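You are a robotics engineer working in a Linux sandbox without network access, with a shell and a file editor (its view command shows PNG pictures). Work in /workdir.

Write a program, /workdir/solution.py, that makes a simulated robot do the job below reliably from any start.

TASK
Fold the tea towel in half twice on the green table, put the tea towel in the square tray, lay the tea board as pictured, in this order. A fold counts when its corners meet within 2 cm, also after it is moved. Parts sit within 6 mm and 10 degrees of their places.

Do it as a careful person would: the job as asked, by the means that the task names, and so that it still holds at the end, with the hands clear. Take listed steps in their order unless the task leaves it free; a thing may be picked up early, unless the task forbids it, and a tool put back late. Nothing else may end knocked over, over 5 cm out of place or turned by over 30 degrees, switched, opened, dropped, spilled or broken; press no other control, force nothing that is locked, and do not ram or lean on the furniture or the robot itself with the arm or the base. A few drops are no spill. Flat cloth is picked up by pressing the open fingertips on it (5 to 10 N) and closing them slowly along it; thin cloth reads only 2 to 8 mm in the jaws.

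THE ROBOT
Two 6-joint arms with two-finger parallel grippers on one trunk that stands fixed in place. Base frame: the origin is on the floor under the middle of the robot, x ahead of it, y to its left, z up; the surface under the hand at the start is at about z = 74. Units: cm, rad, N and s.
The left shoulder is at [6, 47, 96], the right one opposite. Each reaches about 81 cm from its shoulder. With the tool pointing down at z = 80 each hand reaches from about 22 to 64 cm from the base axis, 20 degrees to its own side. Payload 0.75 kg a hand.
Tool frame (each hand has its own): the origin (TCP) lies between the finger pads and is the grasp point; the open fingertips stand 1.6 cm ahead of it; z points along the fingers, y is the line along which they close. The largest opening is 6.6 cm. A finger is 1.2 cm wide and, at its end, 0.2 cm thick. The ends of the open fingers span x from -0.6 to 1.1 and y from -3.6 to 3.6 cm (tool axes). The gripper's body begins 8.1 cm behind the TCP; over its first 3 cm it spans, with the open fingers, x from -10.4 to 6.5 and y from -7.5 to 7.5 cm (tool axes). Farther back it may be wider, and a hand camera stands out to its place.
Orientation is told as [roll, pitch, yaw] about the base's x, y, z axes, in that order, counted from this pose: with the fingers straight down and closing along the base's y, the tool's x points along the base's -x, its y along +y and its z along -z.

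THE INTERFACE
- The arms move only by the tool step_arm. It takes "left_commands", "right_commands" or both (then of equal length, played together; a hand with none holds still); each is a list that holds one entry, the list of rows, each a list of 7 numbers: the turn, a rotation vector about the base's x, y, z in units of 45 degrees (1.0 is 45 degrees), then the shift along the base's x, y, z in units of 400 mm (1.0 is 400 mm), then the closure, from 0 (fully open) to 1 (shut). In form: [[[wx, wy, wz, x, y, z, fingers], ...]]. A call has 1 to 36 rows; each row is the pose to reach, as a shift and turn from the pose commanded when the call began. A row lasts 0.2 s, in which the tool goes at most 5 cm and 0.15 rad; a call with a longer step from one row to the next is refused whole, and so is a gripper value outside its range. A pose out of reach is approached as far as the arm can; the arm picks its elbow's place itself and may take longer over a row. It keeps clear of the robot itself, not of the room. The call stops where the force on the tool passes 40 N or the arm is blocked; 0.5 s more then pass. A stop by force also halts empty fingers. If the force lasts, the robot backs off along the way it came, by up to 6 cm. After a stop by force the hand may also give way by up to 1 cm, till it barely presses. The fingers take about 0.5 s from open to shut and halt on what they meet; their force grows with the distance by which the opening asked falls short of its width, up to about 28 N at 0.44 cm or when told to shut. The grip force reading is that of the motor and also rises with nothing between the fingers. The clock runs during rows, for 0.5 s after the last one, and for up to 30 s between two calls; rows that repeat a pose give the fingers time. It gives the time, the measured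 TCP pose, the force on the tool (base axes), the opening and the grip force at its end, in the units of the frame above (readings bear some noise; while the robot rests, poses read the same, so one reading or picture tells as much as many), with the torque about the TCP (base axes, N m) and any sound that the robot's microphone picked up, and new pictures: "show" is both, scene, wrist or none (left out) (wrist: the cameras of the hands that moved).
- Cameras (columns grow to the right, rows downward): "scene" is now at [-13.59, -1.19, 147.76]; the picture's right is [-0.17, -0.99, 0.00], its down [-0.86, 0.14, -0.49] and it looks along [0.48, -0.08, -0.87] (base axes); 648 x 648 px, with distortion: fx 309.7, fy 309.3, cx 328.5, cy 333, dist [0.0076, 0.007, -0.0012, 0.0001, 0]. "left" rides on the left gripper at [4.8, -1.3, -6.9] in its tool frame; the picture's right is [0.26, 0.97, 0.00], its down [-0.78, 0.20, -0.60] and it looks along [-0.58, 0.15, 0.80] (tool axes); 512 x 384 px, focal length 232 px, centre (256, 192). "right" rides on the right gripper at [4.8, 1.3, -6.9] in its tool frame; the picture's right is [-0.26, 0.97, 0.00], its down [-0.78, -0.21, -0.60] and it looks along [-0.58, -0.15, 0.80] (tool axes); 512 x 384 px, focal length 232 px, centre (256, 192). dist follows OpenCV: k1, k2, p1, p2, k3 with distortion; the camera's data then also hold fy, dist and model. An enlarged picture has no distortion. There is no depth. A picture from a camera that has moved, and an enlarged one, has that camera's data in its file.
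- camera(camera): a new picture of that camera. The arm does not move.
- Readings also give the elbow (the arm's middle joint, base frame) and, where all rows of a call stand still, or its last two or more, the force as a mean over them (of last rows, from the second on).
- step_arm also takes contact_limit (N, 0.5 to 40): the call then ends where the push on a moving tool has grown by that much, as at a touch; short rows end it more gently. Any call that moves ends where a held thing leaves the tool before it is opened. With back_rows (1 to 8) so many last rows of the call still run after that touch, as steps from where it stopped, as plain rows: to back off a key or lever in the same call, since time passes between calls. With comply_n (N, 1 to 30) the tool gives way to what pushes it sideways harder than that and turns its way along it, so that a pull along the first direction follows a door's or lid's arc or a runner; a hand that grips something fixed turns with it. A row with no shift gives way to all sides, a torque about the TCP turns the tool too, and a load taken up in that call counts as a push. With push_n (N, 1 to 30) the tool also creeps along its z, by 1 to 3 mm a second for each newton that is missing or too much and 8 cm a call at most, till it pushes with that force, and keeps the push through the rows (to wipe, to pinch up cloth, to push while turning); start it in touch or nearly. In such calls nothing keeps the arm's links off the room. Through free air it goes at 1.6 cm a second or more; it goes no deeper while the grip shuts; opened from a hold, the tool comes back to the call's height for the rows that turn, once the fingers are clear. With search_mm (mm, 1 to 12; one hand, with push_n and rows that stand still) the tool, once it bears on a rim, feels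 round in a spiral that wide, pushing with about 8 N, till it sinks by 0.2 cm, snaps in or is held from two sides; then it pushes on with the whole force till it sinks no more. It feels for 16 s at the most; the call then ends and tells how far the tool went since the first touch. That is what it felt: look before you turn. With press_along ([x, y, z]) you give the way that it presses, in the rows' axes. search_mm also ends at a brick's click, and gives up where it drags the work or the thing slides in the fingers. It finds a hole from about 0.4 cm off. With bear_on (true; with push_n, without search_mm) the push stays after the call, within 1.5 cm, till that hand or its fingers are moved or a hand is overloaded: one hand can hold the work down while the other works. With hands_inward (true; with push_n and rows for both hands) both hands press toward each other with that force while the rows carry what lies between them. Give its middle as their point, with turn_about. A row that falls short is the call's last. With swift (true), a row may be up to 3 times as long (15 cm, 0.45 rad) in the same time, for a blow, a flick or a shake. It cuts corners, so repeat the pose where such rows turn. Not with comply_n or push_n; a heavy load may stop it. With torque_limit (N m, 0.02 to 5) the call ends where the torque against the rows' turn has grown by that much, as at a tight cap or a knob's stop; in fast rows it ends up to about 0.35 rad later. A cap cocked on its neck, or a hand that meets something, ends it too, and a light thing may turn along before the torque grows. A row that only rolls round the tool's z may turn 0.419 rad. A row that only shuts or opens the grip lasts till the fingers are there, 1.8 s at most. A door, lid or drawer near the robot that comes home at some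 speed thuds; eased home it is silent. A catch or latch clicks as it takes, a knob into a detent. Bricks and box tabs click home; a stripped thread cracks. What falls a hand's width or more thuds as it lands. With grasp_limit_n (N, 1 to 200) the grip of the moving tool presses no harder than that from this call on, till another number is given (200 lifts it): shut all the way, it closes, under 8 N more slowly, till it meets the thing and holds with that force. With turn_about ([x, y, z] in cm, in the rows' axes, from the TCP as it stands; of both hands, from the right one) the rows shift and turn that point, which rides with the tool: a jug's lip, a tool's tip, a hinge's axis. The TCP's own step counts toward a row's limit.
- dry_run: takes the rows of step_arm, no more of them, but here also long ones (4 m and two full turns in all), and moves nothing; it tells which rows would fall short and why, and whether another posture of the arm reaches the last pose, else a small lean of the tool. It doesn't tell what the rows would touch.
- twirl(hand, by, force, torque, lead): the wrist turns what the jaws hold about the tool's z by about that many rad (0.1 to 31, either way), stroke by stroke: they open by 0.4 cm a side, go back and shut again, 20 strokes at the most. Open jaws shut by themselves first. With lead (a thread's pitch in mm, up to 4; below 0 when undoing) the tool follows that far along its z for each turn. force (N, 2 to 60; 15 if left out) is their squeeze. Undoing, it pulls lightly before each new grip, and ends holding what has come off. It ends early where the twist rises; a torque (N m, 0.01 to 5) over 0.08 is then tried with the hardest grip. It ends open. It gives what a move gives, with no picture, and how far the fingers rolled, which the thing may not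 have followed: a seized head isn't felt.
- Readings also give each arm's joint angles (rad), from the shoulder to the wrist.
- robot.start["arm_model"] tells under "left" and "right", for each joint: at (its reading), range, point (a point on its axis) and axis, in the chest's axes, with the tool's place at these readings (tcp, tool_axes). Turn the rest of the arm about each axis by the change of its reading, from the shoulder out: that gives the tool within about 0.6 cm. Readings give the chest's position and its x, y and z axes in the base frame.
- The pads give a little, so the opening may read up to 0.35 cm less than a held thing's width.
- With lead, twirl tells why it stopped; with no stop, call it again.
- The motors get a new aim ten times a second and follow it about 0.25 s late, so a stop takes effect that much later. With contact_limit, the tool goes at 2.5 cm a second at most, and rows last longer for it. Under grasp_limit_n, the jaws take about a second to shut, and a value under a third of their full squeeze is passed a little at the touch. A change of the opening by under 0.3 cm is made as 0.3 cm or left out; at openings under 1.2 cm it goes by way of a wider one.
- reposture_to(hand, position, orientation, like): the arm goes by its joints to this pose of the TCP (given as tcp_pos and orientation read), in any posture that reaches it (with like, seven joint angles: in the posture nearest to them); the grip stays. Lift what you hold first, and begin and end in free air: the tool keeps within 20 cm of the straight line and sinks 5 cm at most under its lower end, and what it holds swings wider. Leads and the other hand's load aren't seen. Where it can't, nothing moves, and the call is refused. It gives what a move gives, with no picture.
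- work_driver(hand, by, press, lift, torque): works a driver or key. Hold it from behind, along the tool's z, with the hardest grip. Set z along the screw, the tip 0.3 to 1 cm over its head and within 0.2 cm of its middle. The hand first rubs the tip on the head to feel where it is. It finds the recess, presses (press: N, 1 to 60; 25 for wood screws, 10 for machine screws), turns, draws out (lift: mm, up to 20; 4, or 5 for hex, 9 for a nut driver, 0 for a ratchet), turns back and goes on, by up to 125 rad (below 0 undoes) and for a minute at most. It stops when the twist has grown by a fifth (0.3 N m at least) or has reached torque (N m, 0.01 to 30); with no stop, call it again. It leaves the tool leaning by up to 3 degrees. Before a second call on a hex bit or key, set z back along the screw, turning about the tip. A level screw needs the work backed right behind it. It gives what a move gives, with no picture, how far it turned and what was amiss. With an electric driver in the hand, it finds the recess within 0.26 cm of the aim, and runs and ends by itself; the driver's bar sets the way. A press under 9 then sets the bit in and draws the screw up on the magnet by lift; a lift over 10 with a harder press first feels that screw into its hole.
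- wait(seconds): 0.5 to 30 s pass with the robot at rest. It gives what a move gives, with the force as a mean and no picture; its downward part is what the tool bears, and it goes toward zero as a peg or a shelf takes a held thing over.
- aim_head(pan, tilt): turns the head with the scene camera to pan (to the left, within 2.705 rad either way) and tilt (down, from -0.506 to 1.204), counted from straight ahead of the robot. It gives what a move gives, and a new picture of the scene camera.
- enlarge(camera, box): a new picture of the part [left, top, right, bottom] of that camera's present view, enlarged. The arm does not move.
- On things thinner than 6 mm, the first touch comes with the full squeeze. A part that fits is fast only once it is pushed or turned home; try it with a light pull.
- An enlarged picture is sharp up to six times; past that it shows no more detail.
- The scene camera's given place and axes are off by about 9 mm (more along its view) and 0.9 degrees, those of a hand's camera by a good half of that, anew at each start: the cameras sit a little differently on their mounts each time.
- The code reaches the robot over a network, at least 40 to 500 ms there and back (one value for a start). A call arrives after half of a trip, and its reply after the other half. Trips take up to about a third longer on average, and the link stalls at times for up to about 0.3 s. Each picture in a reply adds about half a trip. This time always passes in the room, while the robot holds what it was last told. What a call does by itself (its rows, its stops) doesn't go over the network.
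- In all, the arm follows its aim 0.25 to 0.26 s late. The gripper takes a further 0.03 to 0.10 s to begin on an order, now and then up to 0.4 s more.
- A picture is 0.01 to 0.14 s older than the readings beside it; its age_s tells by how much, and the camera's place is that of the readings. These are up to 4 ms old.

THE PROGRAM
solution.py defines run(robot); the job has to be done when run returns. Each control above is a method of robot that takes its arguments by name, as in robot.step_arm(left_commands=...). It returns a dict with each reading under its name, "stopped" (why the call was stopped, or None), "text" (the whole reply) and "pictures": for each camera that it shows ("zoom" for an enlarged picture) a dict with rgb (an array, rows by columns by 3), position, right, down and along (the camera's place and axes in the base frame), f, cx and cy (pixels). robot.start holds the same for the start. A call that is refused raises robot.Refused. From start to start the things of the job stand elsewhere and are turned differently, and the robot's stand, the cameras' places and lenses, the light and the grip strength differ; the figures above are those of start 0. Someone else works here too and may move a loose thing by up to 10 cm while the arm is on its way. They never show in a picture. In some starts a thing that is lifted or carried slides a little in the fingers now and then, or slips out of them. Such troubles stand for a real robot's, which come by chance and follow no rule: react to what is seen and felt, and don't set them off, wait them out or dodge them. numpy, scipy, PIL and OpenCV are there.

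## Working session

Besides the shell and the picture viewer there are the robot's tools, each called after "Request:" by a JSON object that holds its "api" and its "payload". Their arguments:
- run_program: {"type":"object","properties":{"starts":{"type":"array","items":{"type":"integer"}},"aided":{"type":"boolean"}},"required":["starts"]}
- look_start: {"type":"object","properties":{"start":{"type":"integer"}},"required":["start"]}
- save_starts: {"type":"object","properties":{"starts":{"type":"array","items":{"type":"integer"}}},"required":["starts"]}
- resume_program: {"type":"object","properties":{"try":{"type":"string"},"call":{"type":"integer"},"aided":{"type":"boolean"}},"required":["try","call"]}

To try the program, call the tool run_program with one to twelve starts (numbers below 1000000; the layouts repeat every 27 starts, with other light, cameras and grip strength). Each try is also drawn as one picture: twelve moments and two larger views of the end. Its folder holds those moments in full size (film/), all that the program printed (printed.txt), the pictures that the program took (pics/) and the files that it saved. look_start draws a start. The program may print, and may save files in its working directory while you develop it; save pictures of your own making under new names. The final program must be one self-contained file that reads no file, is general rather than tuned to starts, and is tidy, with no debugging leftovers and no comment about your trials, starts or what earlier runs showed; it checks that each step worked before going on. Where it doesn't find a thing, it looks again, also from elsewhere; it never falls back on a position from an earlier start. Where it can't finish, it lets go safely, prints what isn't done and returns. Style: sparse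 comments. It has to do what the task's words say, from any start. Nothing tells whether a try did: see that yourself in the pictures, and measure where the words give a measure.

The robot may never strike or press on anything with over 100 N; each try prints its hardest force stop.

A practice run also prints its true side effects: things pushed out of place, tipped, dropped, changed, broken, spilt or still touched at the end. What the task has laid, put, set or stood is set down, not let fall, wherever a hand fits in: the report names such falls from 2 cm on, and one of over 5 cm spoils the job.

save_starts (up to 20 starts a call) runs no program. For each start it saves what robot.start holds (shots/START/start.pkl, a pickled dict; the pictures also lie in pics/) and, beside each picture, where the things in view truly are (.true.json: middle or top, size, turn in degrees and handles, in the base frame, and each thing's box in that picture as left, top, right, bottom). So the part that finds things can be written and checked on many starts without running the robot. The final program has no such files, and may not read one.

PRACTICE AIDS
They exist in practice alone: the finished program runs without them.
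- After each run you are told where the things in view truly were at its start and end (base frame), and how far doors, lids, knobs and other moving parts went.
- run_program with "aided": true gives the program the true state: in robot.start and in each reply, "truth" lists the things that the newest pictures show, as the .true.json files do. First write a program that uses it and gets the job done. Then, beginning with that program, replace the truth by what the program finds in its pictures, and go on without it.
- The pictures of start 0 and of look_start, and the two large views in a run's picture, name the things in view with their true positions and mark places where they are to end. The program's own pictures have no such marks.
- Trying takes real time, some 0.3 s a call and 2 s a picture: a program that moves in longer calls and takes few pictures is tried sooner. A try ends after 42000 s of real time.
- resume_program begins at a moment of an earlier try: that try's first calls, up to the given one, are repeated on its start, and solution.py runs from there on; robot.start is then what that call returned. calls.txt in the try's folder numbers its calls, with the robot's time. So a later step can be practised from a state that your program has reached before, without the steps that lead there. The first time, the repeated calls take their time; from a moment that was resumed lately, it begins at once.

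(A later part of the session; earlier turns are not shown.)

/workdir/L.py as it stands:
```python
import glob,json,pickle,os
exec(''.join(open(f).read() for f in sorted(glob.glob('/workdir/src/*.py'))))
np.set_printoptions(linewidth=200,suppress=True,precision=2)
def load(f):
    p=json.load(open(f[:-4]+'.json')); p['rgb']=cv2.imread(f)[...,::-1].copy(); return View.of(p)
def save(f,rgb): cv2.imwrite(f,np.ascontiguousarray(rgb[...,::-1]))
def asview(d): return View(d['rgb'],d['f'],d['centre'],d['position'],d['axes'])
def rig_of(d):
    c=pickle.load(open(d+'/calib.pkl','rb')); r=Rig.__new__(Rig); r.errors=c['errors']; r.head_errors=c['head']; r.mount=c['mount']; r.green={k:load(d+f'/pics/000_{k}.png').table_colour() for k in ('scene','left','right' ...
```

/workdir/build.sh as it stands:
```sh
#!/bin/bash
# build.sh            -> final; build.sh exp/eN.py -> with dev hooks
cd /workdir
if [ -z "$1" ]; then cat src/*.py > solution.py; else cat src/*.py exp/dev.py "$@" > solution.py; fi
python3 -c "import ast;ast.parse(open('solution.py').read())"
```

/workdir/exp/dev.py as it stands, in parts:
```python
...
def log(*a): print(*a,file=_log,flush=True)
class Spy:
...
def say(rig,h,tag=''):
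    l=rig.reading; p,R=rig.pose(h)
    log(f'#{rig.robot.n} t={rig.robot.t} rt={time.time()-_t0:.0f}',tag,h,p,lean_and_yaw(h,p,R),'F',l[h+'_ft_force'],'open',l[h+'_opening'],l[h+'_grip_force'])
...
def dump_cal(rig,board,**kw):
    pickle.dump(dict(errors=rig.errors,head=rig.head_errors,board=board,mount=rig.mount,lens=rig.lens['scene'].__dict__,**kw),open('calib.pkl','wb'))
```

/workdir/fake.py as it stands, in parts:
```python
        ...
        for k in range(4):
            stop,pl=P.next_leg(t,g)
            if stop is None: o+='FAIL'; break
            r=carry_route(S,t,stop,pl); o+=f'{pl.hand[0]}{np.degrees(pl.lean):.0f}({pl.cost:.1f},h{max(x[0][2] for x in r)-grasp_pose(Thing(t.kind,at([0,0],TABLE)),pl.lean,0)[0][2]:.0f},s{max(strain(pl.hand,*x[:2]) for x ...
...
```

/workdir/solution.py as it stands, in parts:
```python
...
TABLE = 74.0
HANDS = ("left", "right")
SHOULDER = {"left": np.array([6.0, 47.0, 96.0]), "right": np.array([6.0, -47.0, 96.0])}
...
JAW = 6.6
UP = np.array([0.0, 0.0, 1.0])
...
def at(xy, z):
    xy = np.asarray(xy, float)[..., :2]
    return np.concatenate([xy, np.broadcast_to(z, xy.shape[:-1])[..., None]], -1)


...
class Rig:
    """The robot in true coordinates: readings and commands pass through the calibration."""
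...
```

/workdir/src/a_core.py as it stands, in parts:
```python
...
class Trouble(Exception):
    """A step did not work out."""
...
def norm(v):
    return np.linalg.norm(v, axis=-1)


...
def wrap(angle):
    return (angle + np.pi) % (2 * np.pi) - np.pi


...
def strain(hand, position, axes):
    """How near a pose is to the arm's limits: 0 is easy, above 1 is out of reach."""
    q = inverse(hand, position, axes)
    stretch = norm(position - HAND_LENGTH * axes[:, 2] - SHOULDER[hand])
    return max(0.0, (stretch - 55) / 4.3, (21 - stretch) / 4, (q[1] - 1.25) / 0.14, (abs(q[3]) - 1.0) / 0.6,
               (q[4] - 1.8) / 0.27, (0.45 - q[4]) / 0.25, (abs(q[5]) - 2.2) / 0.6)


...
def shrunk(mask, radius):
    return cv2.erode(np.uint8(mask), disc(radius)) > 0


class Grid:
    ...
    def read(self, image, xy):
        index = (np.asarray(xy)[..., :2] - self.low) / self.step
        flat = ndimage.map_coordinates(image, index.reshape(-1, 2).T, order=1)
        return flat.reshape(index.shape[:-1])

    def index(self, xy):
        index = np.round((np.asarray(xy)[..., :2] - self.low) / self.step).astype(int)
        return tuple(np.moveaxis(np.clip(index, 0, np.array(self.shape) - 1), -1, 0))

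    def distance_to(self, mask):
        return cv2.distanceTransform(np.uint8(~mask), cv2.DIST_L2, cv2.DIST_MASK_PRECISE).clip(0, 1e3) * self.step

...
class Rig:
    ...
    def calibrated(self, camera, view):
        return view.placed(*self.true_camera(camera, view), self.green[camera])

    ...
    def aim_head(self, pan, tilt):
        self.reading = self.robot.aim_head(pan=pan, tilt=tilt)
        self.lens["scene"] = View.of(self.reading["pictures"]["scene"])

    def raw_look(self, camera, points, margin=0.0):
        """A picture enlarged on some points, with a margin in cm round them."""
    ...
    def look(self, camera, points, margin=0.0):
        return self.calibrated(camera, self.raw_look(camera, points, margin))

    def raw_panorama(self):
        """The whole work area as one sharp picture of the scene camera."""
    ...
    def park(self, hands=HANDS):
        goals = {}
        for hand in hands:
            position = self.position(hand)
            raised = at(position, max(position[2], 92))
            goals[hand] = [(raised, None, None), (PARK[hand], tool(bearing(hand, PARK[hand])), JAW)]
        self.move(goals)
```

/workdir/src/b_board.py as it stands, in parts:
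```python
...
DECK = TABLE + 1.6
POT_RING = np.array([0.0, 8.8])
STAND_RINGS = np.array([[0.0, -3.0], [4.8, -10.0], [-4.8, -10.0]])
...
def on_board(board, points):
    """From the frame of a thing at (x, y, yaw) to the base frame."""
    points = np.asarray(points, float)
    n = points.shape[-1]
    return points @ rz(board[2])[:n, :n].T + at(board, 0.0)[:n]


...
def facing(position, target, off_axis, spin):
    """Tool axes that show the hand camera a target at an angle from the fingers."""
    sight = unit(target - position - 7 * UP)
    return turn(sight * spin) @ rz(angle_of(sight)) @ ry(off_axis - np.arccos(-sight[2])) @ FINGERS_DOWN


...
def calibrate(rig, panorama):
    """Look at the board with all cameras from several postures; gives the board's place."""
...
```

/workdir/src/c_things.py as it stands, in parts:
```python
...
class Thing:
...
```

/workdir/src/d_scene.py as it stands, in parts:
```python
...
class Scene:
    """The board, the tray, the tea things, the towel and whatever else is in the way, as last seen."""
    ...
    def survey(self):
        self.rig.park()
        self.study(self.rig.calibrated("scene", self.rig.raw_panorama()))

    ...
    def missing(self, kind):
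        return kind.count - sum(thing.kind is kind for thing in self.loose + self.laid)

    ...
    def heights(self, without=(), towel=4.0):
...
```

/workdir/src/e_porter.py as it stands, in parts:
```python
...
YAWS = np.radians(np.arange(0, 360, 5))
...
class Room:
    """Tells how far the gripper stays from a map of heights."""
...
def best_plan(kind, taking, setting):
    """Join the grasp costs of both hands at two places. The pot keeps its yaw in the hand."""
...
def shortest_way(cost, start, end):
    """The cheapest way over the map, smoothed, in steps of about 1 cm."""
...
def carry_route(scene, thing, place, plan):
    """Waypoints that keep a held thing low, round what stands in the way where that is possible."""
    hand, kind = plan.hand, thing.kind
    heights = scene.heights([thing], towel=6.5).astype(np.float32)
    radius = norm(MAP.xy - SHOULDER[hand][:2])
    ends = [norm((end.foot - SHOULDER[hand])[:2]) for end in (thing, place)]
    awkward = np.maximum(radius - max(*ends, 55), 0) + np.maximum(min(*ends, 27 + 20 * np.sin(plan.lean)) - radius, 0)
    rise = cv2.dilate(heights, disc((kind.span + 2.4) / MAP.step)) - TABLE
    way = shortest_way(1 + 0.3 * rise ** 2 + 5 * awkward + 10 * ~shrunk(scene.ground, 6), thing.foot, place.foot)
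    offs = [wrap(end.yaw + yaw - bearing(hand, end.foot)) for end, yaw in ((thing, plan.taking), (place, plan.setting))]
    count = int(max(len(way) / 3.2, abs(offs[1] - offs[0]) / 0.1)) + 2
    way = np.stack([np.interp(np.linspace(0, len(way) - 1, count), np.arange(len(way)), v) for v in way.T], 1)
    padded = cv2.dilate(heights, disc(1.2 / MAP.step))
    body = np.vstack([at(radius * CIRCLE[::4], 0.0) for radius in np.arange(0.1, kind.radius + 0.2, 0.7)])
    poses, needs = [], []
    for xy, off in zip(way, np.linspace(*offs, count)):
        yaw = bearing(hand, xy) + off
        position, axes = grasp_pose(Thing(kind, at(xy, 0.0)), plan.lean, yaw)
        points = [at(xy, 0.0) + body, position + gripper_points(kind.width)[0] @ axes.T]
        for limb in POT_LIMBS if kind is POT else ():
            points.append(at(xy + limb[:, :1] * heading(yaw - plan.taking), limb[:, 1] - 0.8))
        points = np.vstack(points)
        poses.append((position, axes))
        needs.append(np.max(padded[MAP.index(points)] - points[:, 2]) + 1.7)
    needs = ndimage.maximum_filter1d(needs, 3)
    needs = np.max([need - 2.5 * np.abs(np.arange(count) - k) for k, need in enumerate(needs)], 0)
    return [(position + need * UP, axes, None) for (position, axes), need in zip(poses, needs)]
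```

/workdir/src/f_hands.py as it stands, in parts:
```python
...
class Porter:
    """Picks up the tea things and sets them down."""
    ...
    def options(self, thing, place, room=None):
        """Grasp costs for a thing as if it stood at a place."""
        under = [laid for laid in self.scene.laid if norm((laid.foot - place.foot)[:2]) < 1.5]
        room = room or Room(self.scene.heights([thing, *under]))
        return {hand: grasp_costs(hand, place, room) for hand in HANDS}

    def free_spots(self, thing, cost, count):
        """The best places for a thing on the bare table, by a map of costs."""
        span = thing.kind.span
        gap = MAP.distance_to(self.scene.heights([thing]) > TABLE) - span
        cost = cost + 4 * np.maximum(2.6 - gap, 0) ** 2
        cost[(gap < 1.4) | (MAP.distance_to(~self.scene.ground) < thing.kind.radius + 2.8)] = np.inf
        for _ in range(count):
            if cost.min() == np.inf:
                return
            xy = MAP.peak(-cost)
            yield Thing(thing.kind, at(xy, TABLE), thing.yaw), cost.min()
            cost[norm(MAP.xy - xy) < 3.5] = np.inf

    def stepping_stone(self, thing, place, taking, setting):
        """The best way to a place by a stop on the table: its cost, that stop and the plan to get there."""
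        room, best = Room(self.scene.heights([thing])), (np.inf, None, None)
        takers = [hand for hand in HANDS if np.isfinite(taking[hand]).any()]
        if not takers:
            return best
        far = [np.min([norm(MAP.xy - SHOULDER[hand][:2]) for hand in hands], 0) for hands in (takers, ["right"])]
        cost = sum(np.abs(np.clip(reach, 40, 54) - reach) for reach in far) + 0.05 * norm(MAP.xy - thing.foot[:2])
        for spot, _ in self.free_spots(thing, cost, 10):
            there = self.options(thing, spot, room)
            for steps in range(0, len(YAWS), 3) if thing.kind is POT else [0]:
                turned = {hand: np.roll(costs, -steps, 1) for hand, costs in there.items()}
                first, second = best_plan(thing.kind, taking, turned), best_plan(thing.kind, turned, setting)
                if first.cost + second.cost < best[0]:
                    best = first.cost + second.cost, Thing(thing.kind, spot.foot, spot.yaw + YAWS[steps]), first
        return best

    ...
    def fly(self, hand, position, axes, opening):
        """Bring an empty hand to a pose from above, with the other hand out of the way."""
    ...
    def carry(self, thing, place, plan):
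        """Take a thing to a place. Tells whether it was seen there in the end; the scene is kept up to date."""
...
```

View /workdir/pics/a.png

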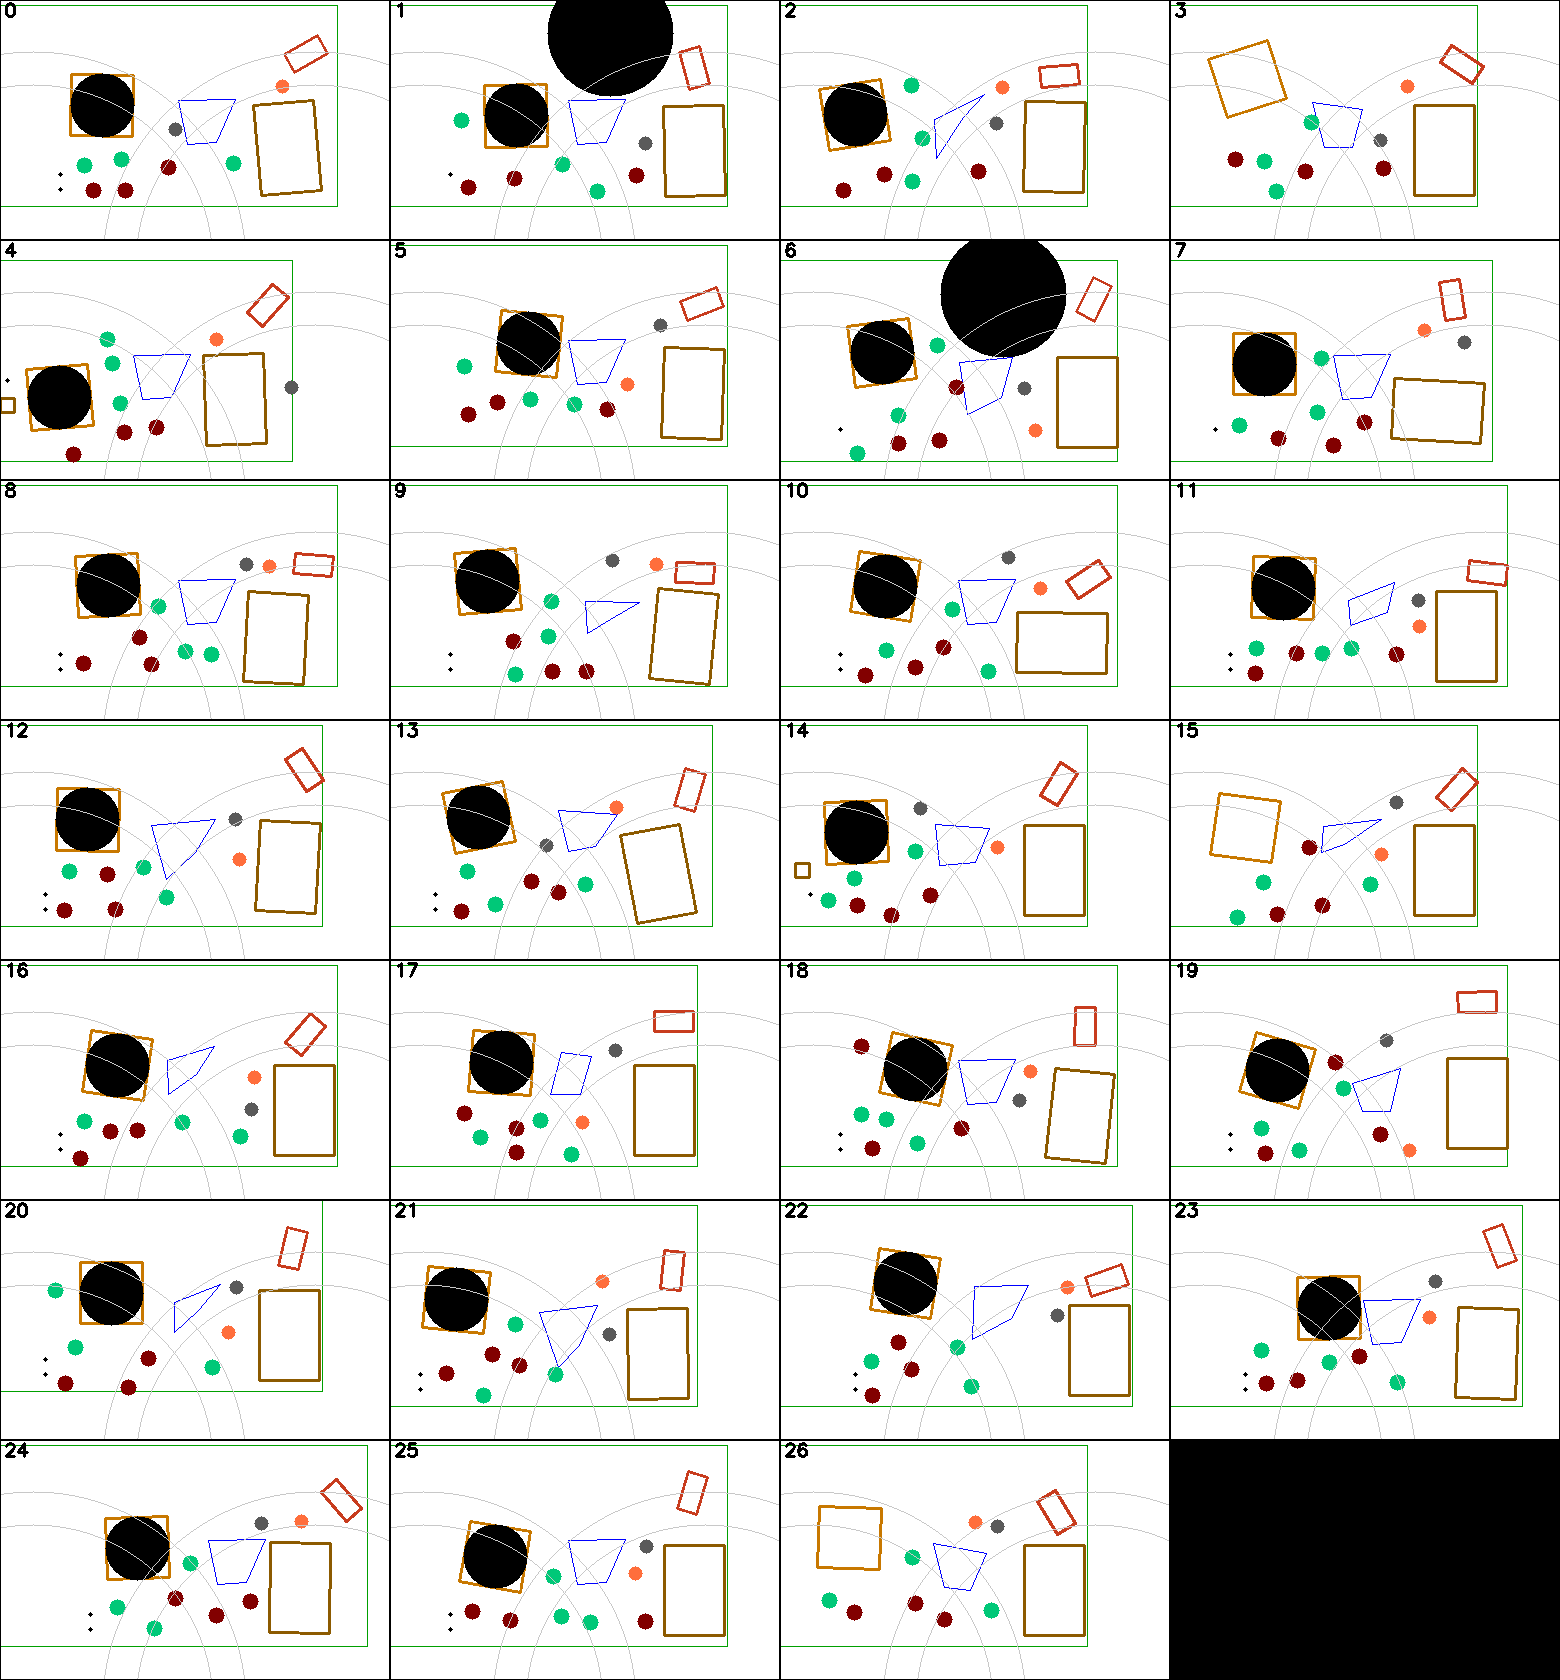

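```bash
cd /workdir && python3 - <<'EOF'
import re
p='src/e_porter.py'; s=open(p).read()
s=s.replace('''    heights = scene.heights([thing], towel=6.5).astype(np.float32)
''','''    heights = scene.heights([thing], towel=6.5).astype(np.float32)
    tall = heights > TABLE + 20
    heights[tall] = TABLE
''')
s=s.replace('''    way = shortest_way(1 + 0.3 * rise ** 2 + 5 * awkward + 10 * ~shrunk(scene.ground, 6), thing.foot, place.foot)
''','''    awkward += 3 * np.maximum(13 - MAP.distance_to(tall), 0) + 2 * ~shrunk(scene.ground, 6)
    way = shortest_way(1 + 0.3 * rise ** 2 + 5 * awkward, thing.foot, place.foot)
''')
open(p,'w').write(s)

p='src/f_hands.py'; s=open(p).read()
a=s.index('    def stepping_stone'); b=s.index('    def fly')
s=s[:a]+'''    def stepping_stones(self, thing, taking, setting):
        """Stops on the table on the way to a place, each with the cost of the whole way and the plan to get there."""
        room = Room(self.scene.heights([thing]))
        takers = [hand for hand in HANDS if np.isfinite(taking[hand]).any()]
        if not takers:
            return
        far = [np.min([norm(MAP.xy - SHOULDER[hand][:2]) for hand in hands], 0) for hands in (takers, ["right"])]
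        cost = sum(np.abs(np.clip(reach, 40, 54) - reach) for reach in far) + 0.05 * norm(MAP.xy - thing.foot[:2])
        for spot in self.free_spots(thing, cost, 10):
            there = self.options(thing, spot, room)
            for steps in range(0, len(YAWS), 3) if thing.kind is POT else [0]:
                turned = {hand: np.roll(costs, -steps, 1) for hand, costs in there.items()}
                first, second = best_plan(thing.kind, taking, turned), best_plan(thing.kind, turned, setting)
                stop = Thing(thing.kind, spot.foot, spot.yaw + YAWS[steps])
                yield first.cost + second.cost + 0.03 * norm(spot.foot - thing.foot) + 1.0, stop, first

    def workable(self, thing, place, plan):
        return plan.cost < np.inf and all(strain(plan.hand, position, axes) < 1.1
                                          for position, axes, _ in carry_route(self.scene, thing, place, plan))

    def next_leg(self, thing, place):
        """Where a thing goes next on its way to a place, and by which plan; None if there is no way."""
        taking, setting = self.options(thing, thing), self.options(thing, place)
        direct = best_plan(thing.kind, taking, setting)
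        if direct.cost < 3.5 and self.workable(thing, place, direct):
            return place, direct
        legs = [(direct.cost, place, direct), *self.stepping_stones(thing, taking, setting)]
        for cost, stop, plan in sorted(legs, key=lambda leg: leg[0])[:60]:
            if cost < np.inf and self.workable(thing, stop, plan):
                return stop, plan
        return None

'''+s[b:]
s=s.replace("yield Thing(thing.kind, at(xy, TABLE), thing.yaw), cost.min()","yield Thing(thing.kind, at(xy, TABLE), thing.yaw)")
open(p,'w').write(s)
s=open('fake.py').read()
s=s.replace("stop,pl=P.next_leg(t,g)\n            if stop is None","stop,pl=P.next_leg(t,g) or (None,None)\n            if stop is None")
open('fake.py','w').write(s)
EOF
time python3 fake.py
```

```text
0 and:r10(1.0,h4,s0.0) and:r30(3.2,h4,s0.5) and:l0(0.0,h2,s0.0)r0(0.0,h4,s0.0) cup:r0(0.0,h4,s0.0) cup:l0(0.0,h2,s0.0)r0(0.0,h4,s0.0) cup:l0(0.0,h2,s0.0)r0(0.0,h4,s0.0) pot:r38(2.9,h4,s0.6) ser:r20(1.6,h9,s0.6) lid:r10(0.8,h9,s0.4) 3
1 and:r0(0.1,h4,s0.0) and:l0(0.0,h2,s0.0)r0(0.0,h4,s0.0) and:l0(0.0,h2,s0.0)r0(0.0,h6,s0.0) cup:r0(0.0,h4,s0.0) cup:r10(0.5,h4,s0.0) cup:l0(0.0,h4,s0.0)r0(0.0,h4,s0.0) pot:r30(1.9,h4,s0.2) ser:r0(0.0,h9,s0.0) lid:r38(2.3,h9,s0.2) 3
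2 and:r0(0.0,h4,s0.0) and:l0(0.0,h2,s0.0)r0(0.0,h4,s0.0) and:l0(0.0,h2,s0.0)r0(0.0,h4,s0.0) cup:l0(0.0,h2,s0.2)r0(0.0,h4,s0.0) cup:r30(2.0,h4,s0.5) cup:l38(2.1,h2,s0.3)r0(0.0,h4,s0.0) pot:r30(2.3,h4,s0.6) ser:r0(0.4,h9,s0.5) lid:r30(1.7,h9,s0.2) 4
3 and:r0(0.0,h4,s0.0) and:r30(3.1,h4,s0.4) and:l0(0.0,h2,s0.0)r0(0.0,h4,s0.0) cup:l10(0.6,h2,s0.2)r0(0.0,h4,s0.0) cup:l0(0.0,h2,s0.0)r0(0.0,h4,s0.0) cup:l0(0.0,h2,s0.0)r0(0.0,h4,s0.0) pot:r30(2.0,h4,s0.7)r0(0.2,h4,s0.0) ser:r0(0.0,h9,s0.0) lid:r30(1.6,h9,s0.0) 5
4 and:r10(0.9,h4,s0.0) and:r30(3.2,h4,s0.5) and:l0(0.3,h2,s0.1)r0(0.0,h4,s0.0) cup:l0(0.0,h2,s0.0)r0(0.0,h4,s0.0) cup:l0(0.0,h2,s0.0)r0(0.0,h4,s0.0) cup:l30(1.7,h2,s0.8)r0(0.0,h4,s0.0) pot:r30(4.1,h5,s0.6) ser:r0(0.0,h9,s0.0) lid:r38(4.6,h4,s0.0)r0(0.0,h9,s0.0) 5
5 and:r0(0.1,h4,s0.0) and:l0(0.0,h2,s0.0)r0(0.0,h4,s0.0) and:l0(0.0,h2,s0.0)r0(0.1,h4,s0.0) cup:r0(0.0,h4,s0.0) cup:r38(2.3,h4,s0.9) cup:l0(0.0,h2,s0.0)r0(0.0,h4,s0.0) pot:r30(2.6,h4,s0.8)r0(0.2,h4,s0.0) ser:r20(1.1,h9,s0.0) lid:r0(0.0,h9,s0.0) 4
6 and:r10(1.3,h4,s0.4) and:r0(0.1,h4,s0.3) and:l0(0.0,h2,s0.0)r0(0.1,h4,s0.0) cup:l38(2.1,h2,s0.4)r0(0.0,h4,s0.0) cup:l0(0.0,h2,s0.0)r0(0.0,h4,s0.0) cup:l0(0.0,h2,s0.0)r0(0.0,h4,s0.0) pot:r38(2.1,h4,s0.5)r0(0.4,h4,s0.0) ser:r0(0.0,h9,s0.0) lid:r0(0.0,h9,s0.0) 5
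7 and:r0(0.1,h4,s0.0) and:r0(0.1,h4,s0.0) and:l0(0.0,h2,s0.0)r0(0.0,h4,s0.0) cup:r20(1.3,h4,s0.4) cup:l20(1.1,h2,s0.2)r0(0.0,h4,s0.0) cup:l0(0.0,h2,s0.0)r0(0.0,h4,s0.0) pot:r38(2.2,h5,s0.5)r0(0.2,h4,s0.0) ser:r0(0.0,h9,s0.0) lid:r38(2.2,h9,s0.2) 4
8 and:r10(1.2,h4,s0.4) and:r30(3.4,h4,s0.6) and:l0(0.0,h2,s0.0)r0(0.1,h4,s0.0) cup:r0(0.0,h4,s0.0) cup:r0(0.0,h4,s0.0) cup:r38(2.5,h4,s0.5) pot:r10(1.0,h4,s0.5) ser:r30(1.7,h9,s0.1) lid:r20(1.1,h9,s0.8) 2
9 and:r0(0.0,h4,s0.0) and:r0(0.1,h4,s0.3) and:l0(0.0,h2,s0.0)r0(0.0,h4,s0.0) cup:r20(1.4,h4,s0.5) cup:r38(2.7,h4,s0.7) cup:r30(2.1,h4,s0.5) pot:r0(0.6,h4,s0.5) ser:r38(2.3,h9,s1.0) lid:r30(1.7,h9,s0.1) 2
10 and:r10(1.0,h4,s0.3) and:r20(2.6,h4,s0.7) and:l0(0.0,h2,s0.0)r0(0.0,h4,s0.0) cup:r0(0.0,h4,s0.0) cup:r30(1.7,h4,s0.7) cup:l0(0.0,h2,s0.0)r0(0.0,h4,s0.0) pot:r0(0.1,h4,s0.0) ser:r38(2.6,h9,s0.8) lid:r0(0.0,h9,s0.0) 3
11 and:r0(0.1,h4,s0.0) and:l0(0.1,h2,s0.0)r0(0.1,h4,s0.0) and:l0(0.1,h2,s0.0)r0(0.1,h4,s0.0) cup:r0(0.0,h4,s0.0) cup:r20(1.2,h4,s0.3) cup:l0(0.0,h2,s0.0)r0(0.0,h4,s0.0) pot:r0(0.8,h4,s0.5) ser:r0(0.0,h9,s0.0) lid:r0(0.0,h9,s0.0) 3
12 and:l0(0.1,h3,s0.2)r0(0.1,h4,s0.0) and:l0(0.1,h2,s0.2)r0(0.0,h4,s0.0) and:l0(0.1,h2,s0.2)r0(0.0,h4,s0.0) cup:r0(0.4,h4,s0.6) cup:r38(2.4,h4,s0.6) cup:l0(0.0,h2,s0.0)r0(0.0,h4,s0.0) pot:r45(2.8,h4,s0.4) ser:r10(1.0,h9,s0.6) lid:r0(0.0,h9,s0.0) 4
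13 and:r0(0.6,h4,s0.6) and:r30(3.0,h4,s0.4) and:l0(0.0,h5,s0.0)r0(0.0,h4,s0.0) cup:r0(0.0,h4,s0.0) cup:l0(0.0,h2,s0.0)r0(0.0,h4,s0.0) cup:l0(0.0,h2,s0.0)r0(0.0,h4,s0.0) pot:r30(1.8,h4,s0.0) ser:r45(2.7,h9,s0.7) lid:r30(1.8,h9,s0.2) 3
14 and:r20(1.9,h4,s0.1) and:l0(0.0,h2,s0.0)r0(0.0,h4,s0.0) and:l0(0.0,h2,s0.0)r0(0.0,h4,s0.0) cup:l0(0.1,h2,s0.2)r0(0.0,h4,s0.0) cup:l0(0.0,h2,s0.0)r0(0.0,h4,s0.0) cup:l0(0.0,h2,s0.0)r0(0.0,h4,s0.0) pot:r38(2.6,h4,s0.6) ser:l38(2.1,h2,s0.4)r0(0.0,h9,s0.0) lid:r0(0.1,h9,s0.2) 5
15 and:r10(1.2,h4,s0.3) and:l0(0.6,h2,s0.6)r0(0.0,h4,s0.0) and:l0(0.0,h2,s0.0)r0(0.0,h4,s0.0) cup:r0(0.0,h4,s0.0) cup:l0(0.0,h2,s0.0)r0(0.0,h4,s0.0) cup:l0(0.0,h2,s0.0)r0(0.0,h4,s0.0) pot:r38(2.4,h4,s0.6) ser:r38(2.1,h9,s0.5) lid:r0(0.0,h9,s0.1) 3
16 and:l0(0.0,h2,s0.0)r0(0.1,h4,s0.0) and:l0(0.0,h2,s0.0)r0(0.0,h4,s0.0) and:l0(0.0,h2,s0.0)r0(0.1,h4,s0.0) cup:r0(0.0,h4,s0.0) cup:r0(0.1,h4,s0.2) cup:l0(0.0,h2,s0.0)r0(0.0,h4,s0.0) pot:r20(1.3,h4,s0.3) ser:r0(0.0,h9,s0.0) lid:r0(0.0,h9,s0.0) 3
17 and:r30(3.2,h5,s0.4) and:l0(0.0,h2,s0.0)r0(0.5,h6,s0.6) and:l0(0.0,h2,s0.0)r0(0.5,h6,s0.6) cup:r0(0.0,h4,s0.0) cup:r30(1.7,h4,s0.2) cup:l0(0.0,h2,s0.0)r0(0.0,h4,s0.0) pot:r38(3.3,h4,s0.8)r0(0.2,h4,s0.0) ser:r30(1.7,h9,s0.0) lid:r0(0.0,h9,s0.0) 3
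18 and:r0(0.1,h4,s0.0) and:l0(0.0,h6,s0.0)r0(0.0,h4,s0.0) and:l10(1.5,h5,s0.7)r0(0.0,h4,s0.0) cup:r30(1.8,h4,s0.8) cup:l0(0.0,h2,s0.0)r0(0.0,h4,s0.0) cup:l0(0.0,h2,s0.0)r0(0.0,h4,s0.0) pot:r30(1.8,h4,s0.1) ser:r0(0.0,h9,s0.0) lid:r0(0.0,h9,s0.0) 3
19 and:r0(0.1,h4,s0.0) and:FAIL and:l0(0.0,h6,s0.0)r0(0.1,h4,s0.0) cup:r30(1.7,h4,s0.7) cup:r30(1.9,h4,s0.6) cup:l0(0.0,h2,s0.0)r0(0.0,h4,s0.0) pot:r55(7.3,h4,s0.7)r0(0.1,h4,s0.0) ser:r45(2.6,h9,s0.2) lid:r0(0.0,h9,s0.0) 3
20 and:r30(2.8,h4,s0.0) and:r30(3.0,h4,s0.4) and:l0(0.0,h2,s0.0)r0(0.1,h4,s0.3) cup:r0(0.0,h4,s0.0) cup:l0(0.0,h2,s0.0)r0(0.0,h4,s0.2) cup:l10(0.5,h4,s0.0)r0(0.0,h4,s0.2) pot:r45(2.9,h4,s0.5) ser:r20(1.5,h9,s0.5) lid:r0(0.0,h9,s0.0) 3
21 and:l0(0.1,h2,s0.0)r0(0.0,h4,s0.0) and:l0(0.1,h2,s0.0)r0(0.0,h4,s0.0) and:l0(0.1,h2,s0.0)r0(0.0,h4,s0.0) cup:r10(0.6,h4,s0.0) cup:l0(0.1,h2,s0.2)r0(0.0,h4,s0.0) cup:l0(0.0,h2,s0.0)r0(0.0,h4,s0.0) pot:r30(1.8,h4,s0.0) ser:r0(0.0,h9,s0.0) lid:r45(2.7,h9,s0.3) 4
22 and:l0(0.0,h2,s0.0)r0(0.0,h6,s0.0) and:l0(0.0,h2,s0.0)r0(0.0,h6,s0.0) and:l0(0.0,h2,s0.0)r0(0.1,h6,s0.0) cup:r0(0.0,h4,s0.0) cup:r10(0.8,h4,s0.4) cup:l0(0.0,h2,s0.0)r0(0.0,h4,s0.0) pot:r20(1.2,h4,s0.0) ser:r0(0.0,h9,s0.0) lid:r20(1.1,h9,s0.0) 3
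23 and:r0(0.1,h4,s0.0) and:l0(0.0,h2,s0.0)r0(0.0,h4,s0.0) and:l0(0.0,h2,s0.0)r0(0.1,h4,s0.0) cup:r0(0.0,h4,s0.0) cup:r20(1.2,h4,s0.3) cup:l0(0.0,h2,s0.0)r0(0.0,h4,s0.0) pot:r50(3.2,h4,s0.4) ser:r38(2.2,h4,s0.0)r0(0.0,h9,s0.0) lid:r0(0.0,h9,s0.0) 3
24 and:r0(0.0,h4,s0.0) and:r0(0.0,h4,s0.0) and:r10(0.9,h4,s0.0) cup:r20(1.1,h4,s0.2) cup:r10(0.6,h4,s0.2) cup:l0(0.0,h2,s0.0)r0(0.0,h4,s0.0) pot:r38(2.3,h8,s0.9)r0(0.5,h4,s0.0) ser:r30(1.7,h9,s0.0) lid:r20(3.4,h9,s0.7) 3
25 and:r0(0.1,h4,s0.0) and:r38(4.3,h6,s0.7) and:l0(0.0,h2,s0.0)r10(1.1,h6,s0.1) cup:r0(0.0,h4,s0.0) cup:r0(0.1,h4,s0.3) cup:r30(1.8,h4,s0.5) pot:r45(2.9,h4,s1.0) ser:r0(0.1,h9,s0.3) lid:r0(0.0,h9,s0.0) 2
26 and:r0(0.6,h4,s0.6) and:l0(0.0,h2,s0.0)r0(0.0,h4,s0.0) and:l0(0.0,h2,s0.0)r0(0.0,h4,s0.0) cup:r0(0.0,h4,s0.0) cup:l10(0.6,h2,s0.2)r0(0.0,h4,s0.0) cup:l0(0.0,h2,s0.0)r0(0.0,h4,s0.0) pot:r30(1.7,h4,s0.0) ser:r38(2.1,h9,s0.6) lid:r45(3.3,h9,s0.6) 3
real	1m33.983s
user	1m36.862s
sys	0m7.207s
```

```bash
cd /workdir && python3 - <<'EOF'
p='src/f_hands.py'; s=open(p).read()
s+='''
    def bring(self, thing, place):
        """Carry a thing to a place, by stops on the table if need be."""
        for _ in range(4):
            leg = self.next_leg(thing, place)
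            if leg is None or not self.carry(thing, *leg):
                return False
            if leg[0] is place:
                return True
        return False

    def ease(self, thing):
        return min(costs.min() for costs in self.options(thing, thing).values())

    def set_aside(self, thing, keep_out):
        """Move a thing to a free spot of the table outside an area."""
        taking, room = self.options(thing, thing), Room(self.scene.heights([thing]))
        takers = [hand for hand in HANDS if np.isfinite(taking[hand]).any()]
        if not takers:
            return False
        reach = np.min([norm(MAP.xy - SHOULDER[hand][:2]) for hand in takers], 0)
        margin = MAP.distance_to(keep_out) - thing.kind.span
        cost = np.abs(np.clip(reach, 28, 56) - reach) + 0.05 * norm(MAP.xy - thing.foot[:2]) + np.maximum(4 - margin, 0)
        legs = []
        for rank, spot in enumerate(self.free_spots(thing, np.where(margin > 0.5, cost, np.inf), 10)):
            plan = best_plan(thing.kind, taking, self.options(thing, spot, room))
            legs.append((plan.cost + 0.3 * rank, spot, plan))
        for _, spot, plan in sorted(legs, key=lambda leg: leg[0]):
            if self.workable(thing, spot, plan):
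                return self.carry(thing, spot, plan)
        return False

    def make_way(self, thing):
        """Move the nearest neighbour that can be taken away from a thing that cannot."""
        for neighbour in sorted(self.scene.loose, key=lambda near: norm(near.foot - thing.foot))[1:4]:
            if self.ease(neighbour) < np.inf:
                return self.set_aside(neighbour, norm(MAP.xy - thing.foot[:2]) < 13)
        return False

    def search(self):
        """Look over the table with the hands' cameras for things that the head does not see."""
        for hand, side in (("right", -1), ("left", 1)):
            for x, y in ((30, 22), (30, 52), (48, 50), (48, 20), (36, 0)):
                if not any(self.scene.missing(kind) for kind in KINDS):
                    return
                position = np.array([x, side * y, TABLE + 27])
                self.fly(hand, position, facing(position, at([x + 18, side * y], TABLE), 0.65, 0.0), JAW)
                view = self.rig.calibrated(hand, self.rig.raw_look(hand, position - 27 * UP, 60))
                self.scene.spot(view, [x - 5, side * y - 22], [x + 38, side * y + 22])

    def lay(self, kind, place_now):
        """Put a thing of a kind in its place on the board, and see that it sits there."""
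        scene = self.scene
        for _ in range(7):
            scene.survey()
            if not any(thing.kind is kind for thing in scene.loose):
                self.search()
            place = place_now()
            choice = [(self.ease(thing) + 0.03 * norm(thing.foot - place.foot), thing)
                      for thing in scene.loose if thing.kind is kind]
            if not choice:
                continue
            cost, thing = min(choice, key=lambda entry: entry[0])
            if cost == np.inf:
                self.make_way(thing)
                continue
            for slack in (1.0, 1.3, 1.6):
                if not self.bring(thing, place):
                    break
                if norm((thing.foot - place.foot)[:2]) < 0.25 * slack and abs(wrap(thing.yaw - place.yaw)) < 0.08 * slack:
                    scene.loose.remove(thing)
                    scene.laid.append(thing)
                    return thing
        raise Trouble(f"a {kind.name} could not be put in its place")

    def lay_board(self):
        scene = self.scene
        rings = sorted(STAND_RINGS, key=lambda ring: -norm(on_board(scene.board, ring) - SHOULDER["right"][:2]))
        stands = [self.lay(STAND, lambda: Thing(STAND, at(on_board(scene.board, ring), DECK))) for ring in rings]
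        for stand in stands:
            self.lay(CUP, lambda: Thing(CUP, stand.foot + 0.8 * UP))
        pot = self.lay(POT, lambda: Thing(POT, at(on_board(scene.board, POT_RING), DECK), scene.board[2]))
        self.lay(INFUSER, lambda: Thing(INFUSER, pot.foot + 2.25 * UP))
        self.lay(LID, lambda: Thing(LID, pot.foot + 5.3 * UP))
'''
open(p,'w').write(s)
EOF
cat >> exp/dev.py <<'EOF'
import functools, traceback
def trace(cls,*names):
    for name in names:
        def wrapit(f,name=name):
            @functools.wraps(f)
            def g(self,*a,**k):
                def sh(x):
                    if isinstance(x,Thing): return f'{x.kind.name}{x.foot}y{x.yaw:.2f}p{x.proof:.2f}'
                    if isinstance(x,Kind): return x.name
                    if isinstance(x,Plan): return f'<{x.hand} c{x.cost:.1f} l{np.degrees(x.lean):.0f} {np.degrees(x.taking):.0f}>{np.degrees(x.setting):.0f}>'
                    if isinstance(x,np.ndarray): return str(x) if x.size<9 else '.'
                    if isinstance(x,(tuple,list)): return '('+','.join(map(sh,x))+')'
                    if callable(x): return 'f'
                    if isinstance(x,float): return f'{x:.2f}'
                    return str(x)[:60]
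                rb=self.rig.robot; pre=' '.join(map(sh,a)); n0=rb.n
                r=f(self,*a,**k)
                log(f'#{n0}-{rb.n} t={rb.t} rt={time.time()-_t0:.0f} {name} {pre} -> {sh(r)}')
                return r
            return g
        setattr(cls,name,wrapit(getattr(cls,name)))
def begin(robot):
    robot=Spy(robot); rig=Rig(robot); rig.park(); rig.aim_head(-0.08,0.87); pano=rig.raw_panorama(); board=calibrate(rig,pano)
    scene=Scene(rig,board,rig.calibrated('scene',pano)); dump_cal(rig,board,pano=pano.__dict__)
    log('scene',board,scene.tray,[(t.kind.name,t.foot[:2],round(t.proof,2)) for t in scene.loose])
    return robot,rig,scene
EOF
cat > exp/e5.py <<'EOF'
trace(Porter,'observe','lower','take','in_hand','carry','lay','set_aside','search')
_holds=Porter.holds
def holds(self,hand,kind):
    say(self.rig,hand,'   holds?'); return _holds(self,hand,kind)
Porter.holds=holds
def run(robot):
    robot,rig,scene=begin(robot)
    try: Porter(rig,scene).lay_board()
    except Exception: log(traceback.format_exc()); print('FAILED')
    rig.park(); rig.look('scene',at(scene.board,TABLE),22)
EOF
./build.sh exp/e5.py
```

```text
(no output)
```

Request:
{"api": "run_program", "payload": {"starts": [0,4,10,19], "aided": true}}

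```text
start 0: the program ran to its end; ended at 270 s after 183 calls; force stops 0; side effects: none; picture: runs/010_start0/film.png
truly, at the start (base frame, cm): tea towel middle [51.6, -11.9, 75.8], its own corners [[45.7, -4.6, 74.1], [46.5, -14.3, 74.1], [60.8, -20.5, 74.1], [60.4, -1.5, 74.1]], 34% lying open; green table top [58.8, 15.0, 74.0], turned 90.0 degrees; basket top [58.9, 24.0, 74.5], turned -91.0 degrees; bamboo tea board middle [44.6, -37.8, 75.1], turned -85.0 degrees; cup stand middle [30.4, 26.9, 74.6], turned 100.0 degrees; celadon cup middle [38.9, 29.9, 76.0], turned -96.0 degrees; cup stand middle [38.1, 2.0, 74.6], turned 83.0 degrees; celadon cup middle [40.8, 17.5, 76.0], turned 118.0 degrees; cup stand middle [30.4, 16.2, 74.6], turned 74.0 degrees; celadon cup middle [39.6, -19.7, 76.0], turned 100.0 degrees; small clay pot middle [76.0, -44.0, 76.8], turned -60.0 degrees; steel infuser middle [50.8, -0.4, 75.8], turned 100.0 degrees; clay lid middle [65.2, -36.2, 75.5], turned -104.0 degrees; thumb nut middle [30.8, 38.0, 74.5], turned -90.0 degrees; thumb nut middle [35.8, 38.0, 74.5], turned -90.0 degrees; square tray middle [58.9, 24.0, 75.5], turned -91.0 degrees
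truly, at the end (base frame, cm): tea towel middle [51.6, -11.9, 75.8], its own corners [[45.7, -4.6, 74.1], [46.5, -14.3, 74.1], [60.8, -20.5, 74.1], [60.4, -1.5, 74.1]], 34% lying open; green table top [58.8, 15.0, 74.0], turned 90.0 degrees; basket top [58.9, 24.0, 74.5], turned -91.0 degrees; bamboo tea board middle [44.5, -38.1, 75.1], turned -84.0 degrees; cup stand middle [35.0, -43.6, 76.2], turned 59.0 degrees; celadon cup middle [38.9, 29.9, 76.0], turned -96.0 degrees; cup stand middle [41.3, -38.4, 76.2], turned 35.0 degrees; celadon cup middle [40.8, 17.5, 76.0], turned 118.0 degrees; cup stand middle [34.2, -34.1, 76.2], turned -16.0 degrees; celadon cup middle [41.3, -38.1, 78.4], turned 70.0 degrees; small clay pot middle [76.0, -44.0, 76.8], turned -60.0 degrees; steel infuser middle [50.8, -0.4, 75.8], turned 100.0 degrees; clay lid middle [65.2, -36.2, 75.5], turned -104.0 degrees; thumb nut middle [30.8, 43.0, 74.5], turned -90.0 degrees; thumb nut middle [35.8, 43.0, 74.5], turned -90.0 degrees; cell clamp middle [32.8, 49.2, 74.4], turned -90.0 degrees
FAILED

start 4: the program ran to its end; ended at 446 s after 330 calls; force stops 0; side effects: none; picture: runs/010_start4/film.png
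truly, at the start (base frame, cm): tea towel middle [46.6, 3.1, 75.8], its own corners [[40.7, 10.4, 74.1], [41.5, 0.7, 74.1], [55.8, -5.5, 74.1], [55.4, 13.5, 74.1]], 34% lying open; green table top [53.8, 30.0, 74.0], turned 90.0 degrees; basket top [41.5, 38.1, 74.5], turned -85.0 degrees; bamboo tea board middle [40.7, -20.4, 75.1], turned 92.0 degrees; cup stand middle [22.6, 33.6, 74.6], turned 172.0 degrees; celadon cup middle [60.9, 22.3, 76.0], turned 113.0 degrees; cup stand middle [31.6, 6.0, 74.6], turned 159.0 degrees; celadon cup middle [52.8, 20.5, 76.0], turned -7.0 degrees; cup stand middle [29.8, 16.6, 74.6], turned -100.0 degrees; celadon cup middle [39.4, 17.8, 76.0], turned 163.0 degrees; small clay pot middle [72.2, -31.2, 76.8], turned 138.0 degrees; steel infuser middle [44.8, -39.0, 75.8], turned -159.0 degrees; clay lid middle [60.8, -14.1, 75.5], turned -99.0 degrees; square tray middle [41.5, 38.1, 75.5], turned -85.0 degrees; orange fuse middle [47.3, 55.5, 75.1], turned -90.0 degrees; circuit board middle [38.8, 55.5, 75.0], turned -90.0 degrees
truly, at the end (base frame, cm): tea towel middle [46.6, 3.1, 75.8], its own corners [[40.7, 10.4, 74.1], [41.5, 0.7, 74.1], [55.8, -5.5, 74.1], [55.4, 13.5, 74.1]], 34% lying open; green table top [53.8, 30.0, 74.0], turned 90.0 degrees; basket top [41.5, 38.1, 74.5], turned -85.0 degrees; bamboo tea board middle [39.8, -22.3, 75.1], turned 88.0 degrees; cup stand middle [22.6, 33.6, 74.6], turned 172.0 degrees; celadon cup middle [60.9, 22.3, 76.0], turned 113.0 degrees; cup stand middle [50.1, -17.7, 76.2], turned 120.0 degrees; celadon cup middle [52.8, 20.5, 76.0], turned -7.0 degrees; cup stand middle [50.2, -27.2, 76.4], turned 177.0 degrees; celadon cup middle [39.4, 17.8, 76.0], turned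 163.0 degrees; small clay pot middle [72.2, -31.2, 76.8], turned 138.0 degrees; steel infuser middle [44.8, -39.0, 75.8], turned -159.0 degrees; clay lid middle [60.8, -14.1, 75.5], turned -99.0 degrees; thumb nut middle [30.8, 53.0, 74.5], turned -90.0 degrees; thumb nut middle [25.8, 53.0, 74.5], turned -90.0 degrees; square tray middle [41.5, 38.1, 75.5], turned -85.0 degrees
FAILED

start 10: the program ran to its end; ended at 657 s after 393 calls; force stops 0; side effects: none; picture: runs/010_start10/film.png
truly, at the start (base frame, cm): tea towel middle [51.6, -11.9, 75.8], its own corners [[45.7, -4.6, 74.1], [46.5, -14.3, 74.1], [60.8, -20.5, 74.1], [60.4, -1.5, 74.1]], 34% lying open; green table top [58.8, 15.0, 74.0], turned 90.0 degrees; basket top [58.6, 22.9, 74.5], turned -99.0 degrees; bamboo tea board middle [39.7, -35.9, 75.1], turned -1.0 degrees; cup stand middle [28.9, 29.6, 74.6], turned 87.0 degrees; celadon cup middle [37.3, 22.4, 76.0], turned -54.0 degrees; cup stand middle [38.2, 3.4, 74.6], turned 19.0 degrees; celadon cup middle [50.7, 0.6, 76.0], turned 53.0 degrees; cup stand middle [31.6, 12.9, 74.6], turned 42.0 degrees; celadon cup middle [30.2, -11.5, 76.0], turned 6.0 degrees; small clay pot middle [60.8, -44.8, 76.8], turned -56.0 degrees; steel infuser middle [68.2, -18.2, 75.8], turned -86.0 degrees; clay lid middle [57.8, -28.8, 75.5], turned -35.0 degrees; square tray middle [58.6, 22.9, 75.5], turned -99.0 degrees; thumb nut middle [35.8, 38.0, 74.5], turned -90.0 degrees; thumb nut middle [30.8, 38.0, 74.5], turned -90.0 degrees
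truly, at the end (base frame, cm): tea towel middle [51.6, -11.9, 75.8], its own corners [[45.7, -4.6, 74.1], [46.5, -14.3, 74.1], [60.8, -20.5, 74.1], [60.4, -1.5, 74.1]], 34% lying open; green table top [58.8, 15.0, 74.0], turned 90.0 degrees; basket top [58.6, 22.9, 74.5], turned -99.0 degrees; bamboo tea board middle [38.5, -36.8, 75.1], turned -4.0 degrees; cup stand middle [32.8, -46.4, 76.2], turned 39.0 degrees; celadon cup middle [38.3, -39.8, 78.6], turned -121.0 degrees; cup stand middle [42.5, -47.1, 76.2], turned -74.0 degrees; celadon cup middle [33.0, -46.4, 78.4], turned 61.0 degrees; cup stand middle [38.4, -40.0, 76.2], turned 26.0 degrees; celadon cup middle [42.4, -47.0, 78.6], turned -53.0 degrees; small clay pot middle [51.9, -39.8, 76.8], turned -45.0 degrees; steel infuser middle [68.2, -18.2, 75.8], turned -86.0 degrees; clay lid middle [57.8, -28.8, 75.5], turned -35.0 degrees; thumb nut middle [30.8, 43.0, 74.5], turned -90.0 degrees; thumb nut middle [35.8, 43.0, 74.5], turned -90.0 degrees; cell clamp middle [32.8, 49.2, 74.4], turned -90.0 degrees
FAILED

start 19: the program ran to its end; ended at 513 s after 357 calls; force stops 1, the hardest at 40 N; side effects: none; picture: runs/010_start19/film.png
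truly, at the start (base frame, cm): tea towel middle [48.0, -13.6, 75.9], its own corners [[43.5, -6.2, 74.3], [43.5, -15.6, 74.1], [57.7, -18.9, 74.2], [52.9, -2.9, 74.1]], 34% lying open; green table top [58.8, 15.0, 74.0], turned 90.0 degrees; basket top [57.2, 22.1, 74.5], turned -106.0 degrees; bamboo tea board middle [46.2, -44.4, 75.1], turned -90.0 degrees; cup stand middle [29.6, 26.3, 74.6], turned -86.0 degrees; celadon cup middle [37.8, 27.5, 76.0], turned -26.0 degrees; cup stand middle [36.0, -12.2, 74.6], turned -176.0 degrees; celadon cup middle [51.2, 0.3, 76.0], turned 95.0 degrees; cup stand middle [59.7, 3.0, 74.6], turned 25.0 degrees; celadon cup middle [30.5, 15.0, 76.0], turned -142.0 degrees; small clay pot middle [79.9, -44.4, 76.8], turned -89.0 degrees; steel infuser middle [67.1, -14.0, 75.8], turned -115.0 degrees; clay lid middle [30.6, -21.7, 75.5], turned 29.0 degrees; square tray middle [57.2, 22.1, 75.5], turned -106.0 degrees; thumb nut middle [35.8, 38.0, 74.5], turned -90.0 degrees; thumb nut middle [30.8, 38.0, 74.5], turned -90.0 degrees
truly, at the end (base frame, cm): tea towel middle [48.0, -13.6, 75.9], its own corners [[43.5, -6.2, 74.3], [43.5, -15.6, 74.1], [57.7, -18.9, 74.2], [52.9, -2.9, 74.1]], 34% lying open; green table top [58.8, 15.0, 74.0], turned 90.0 degrees; basket top [57.2, 22.1, 74.5], turned -106.0 degrees; bamboo tea board middle [46.2, -44.8, 75.1], turned -89.0 degrees; cup stand middle [36.3, -40.5, 76.2], turned -132.0 degrees; celadon cup middle [38.2, -36.7, 78.2], turned -96.0 degrees; cup stand middle [43.1, -44.9, 76.2], turned 135.0 degrees; celadon cup middle [43.2, -44.8, 78.4], turned 50.0 degrees; cup stand middle [36.9, -50.2, 76.4], turned -10.0 degrees; celadon cup middle [36.5, -44.8,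 78.4], turned -172.0 degrees; small clay pot middle [79.9, -44.4, 76.8], turned -89.0 degrees; steel infuser middle [67.1, -14.0, 75.8], turned -115.0 degrees; clay lid middle [28.8, -25.9, 75.5], turned 20.0 degrees; thumb nut middle [30.8, 43.0, 74.5], turned -90.0 degrees; cell clamp middle [32.8, 49.2, 74.4], turned -90.0 degrees; thumb nut middle [35.8, 43.0, 74.5], turned -90.0 degrees
FAILED
```

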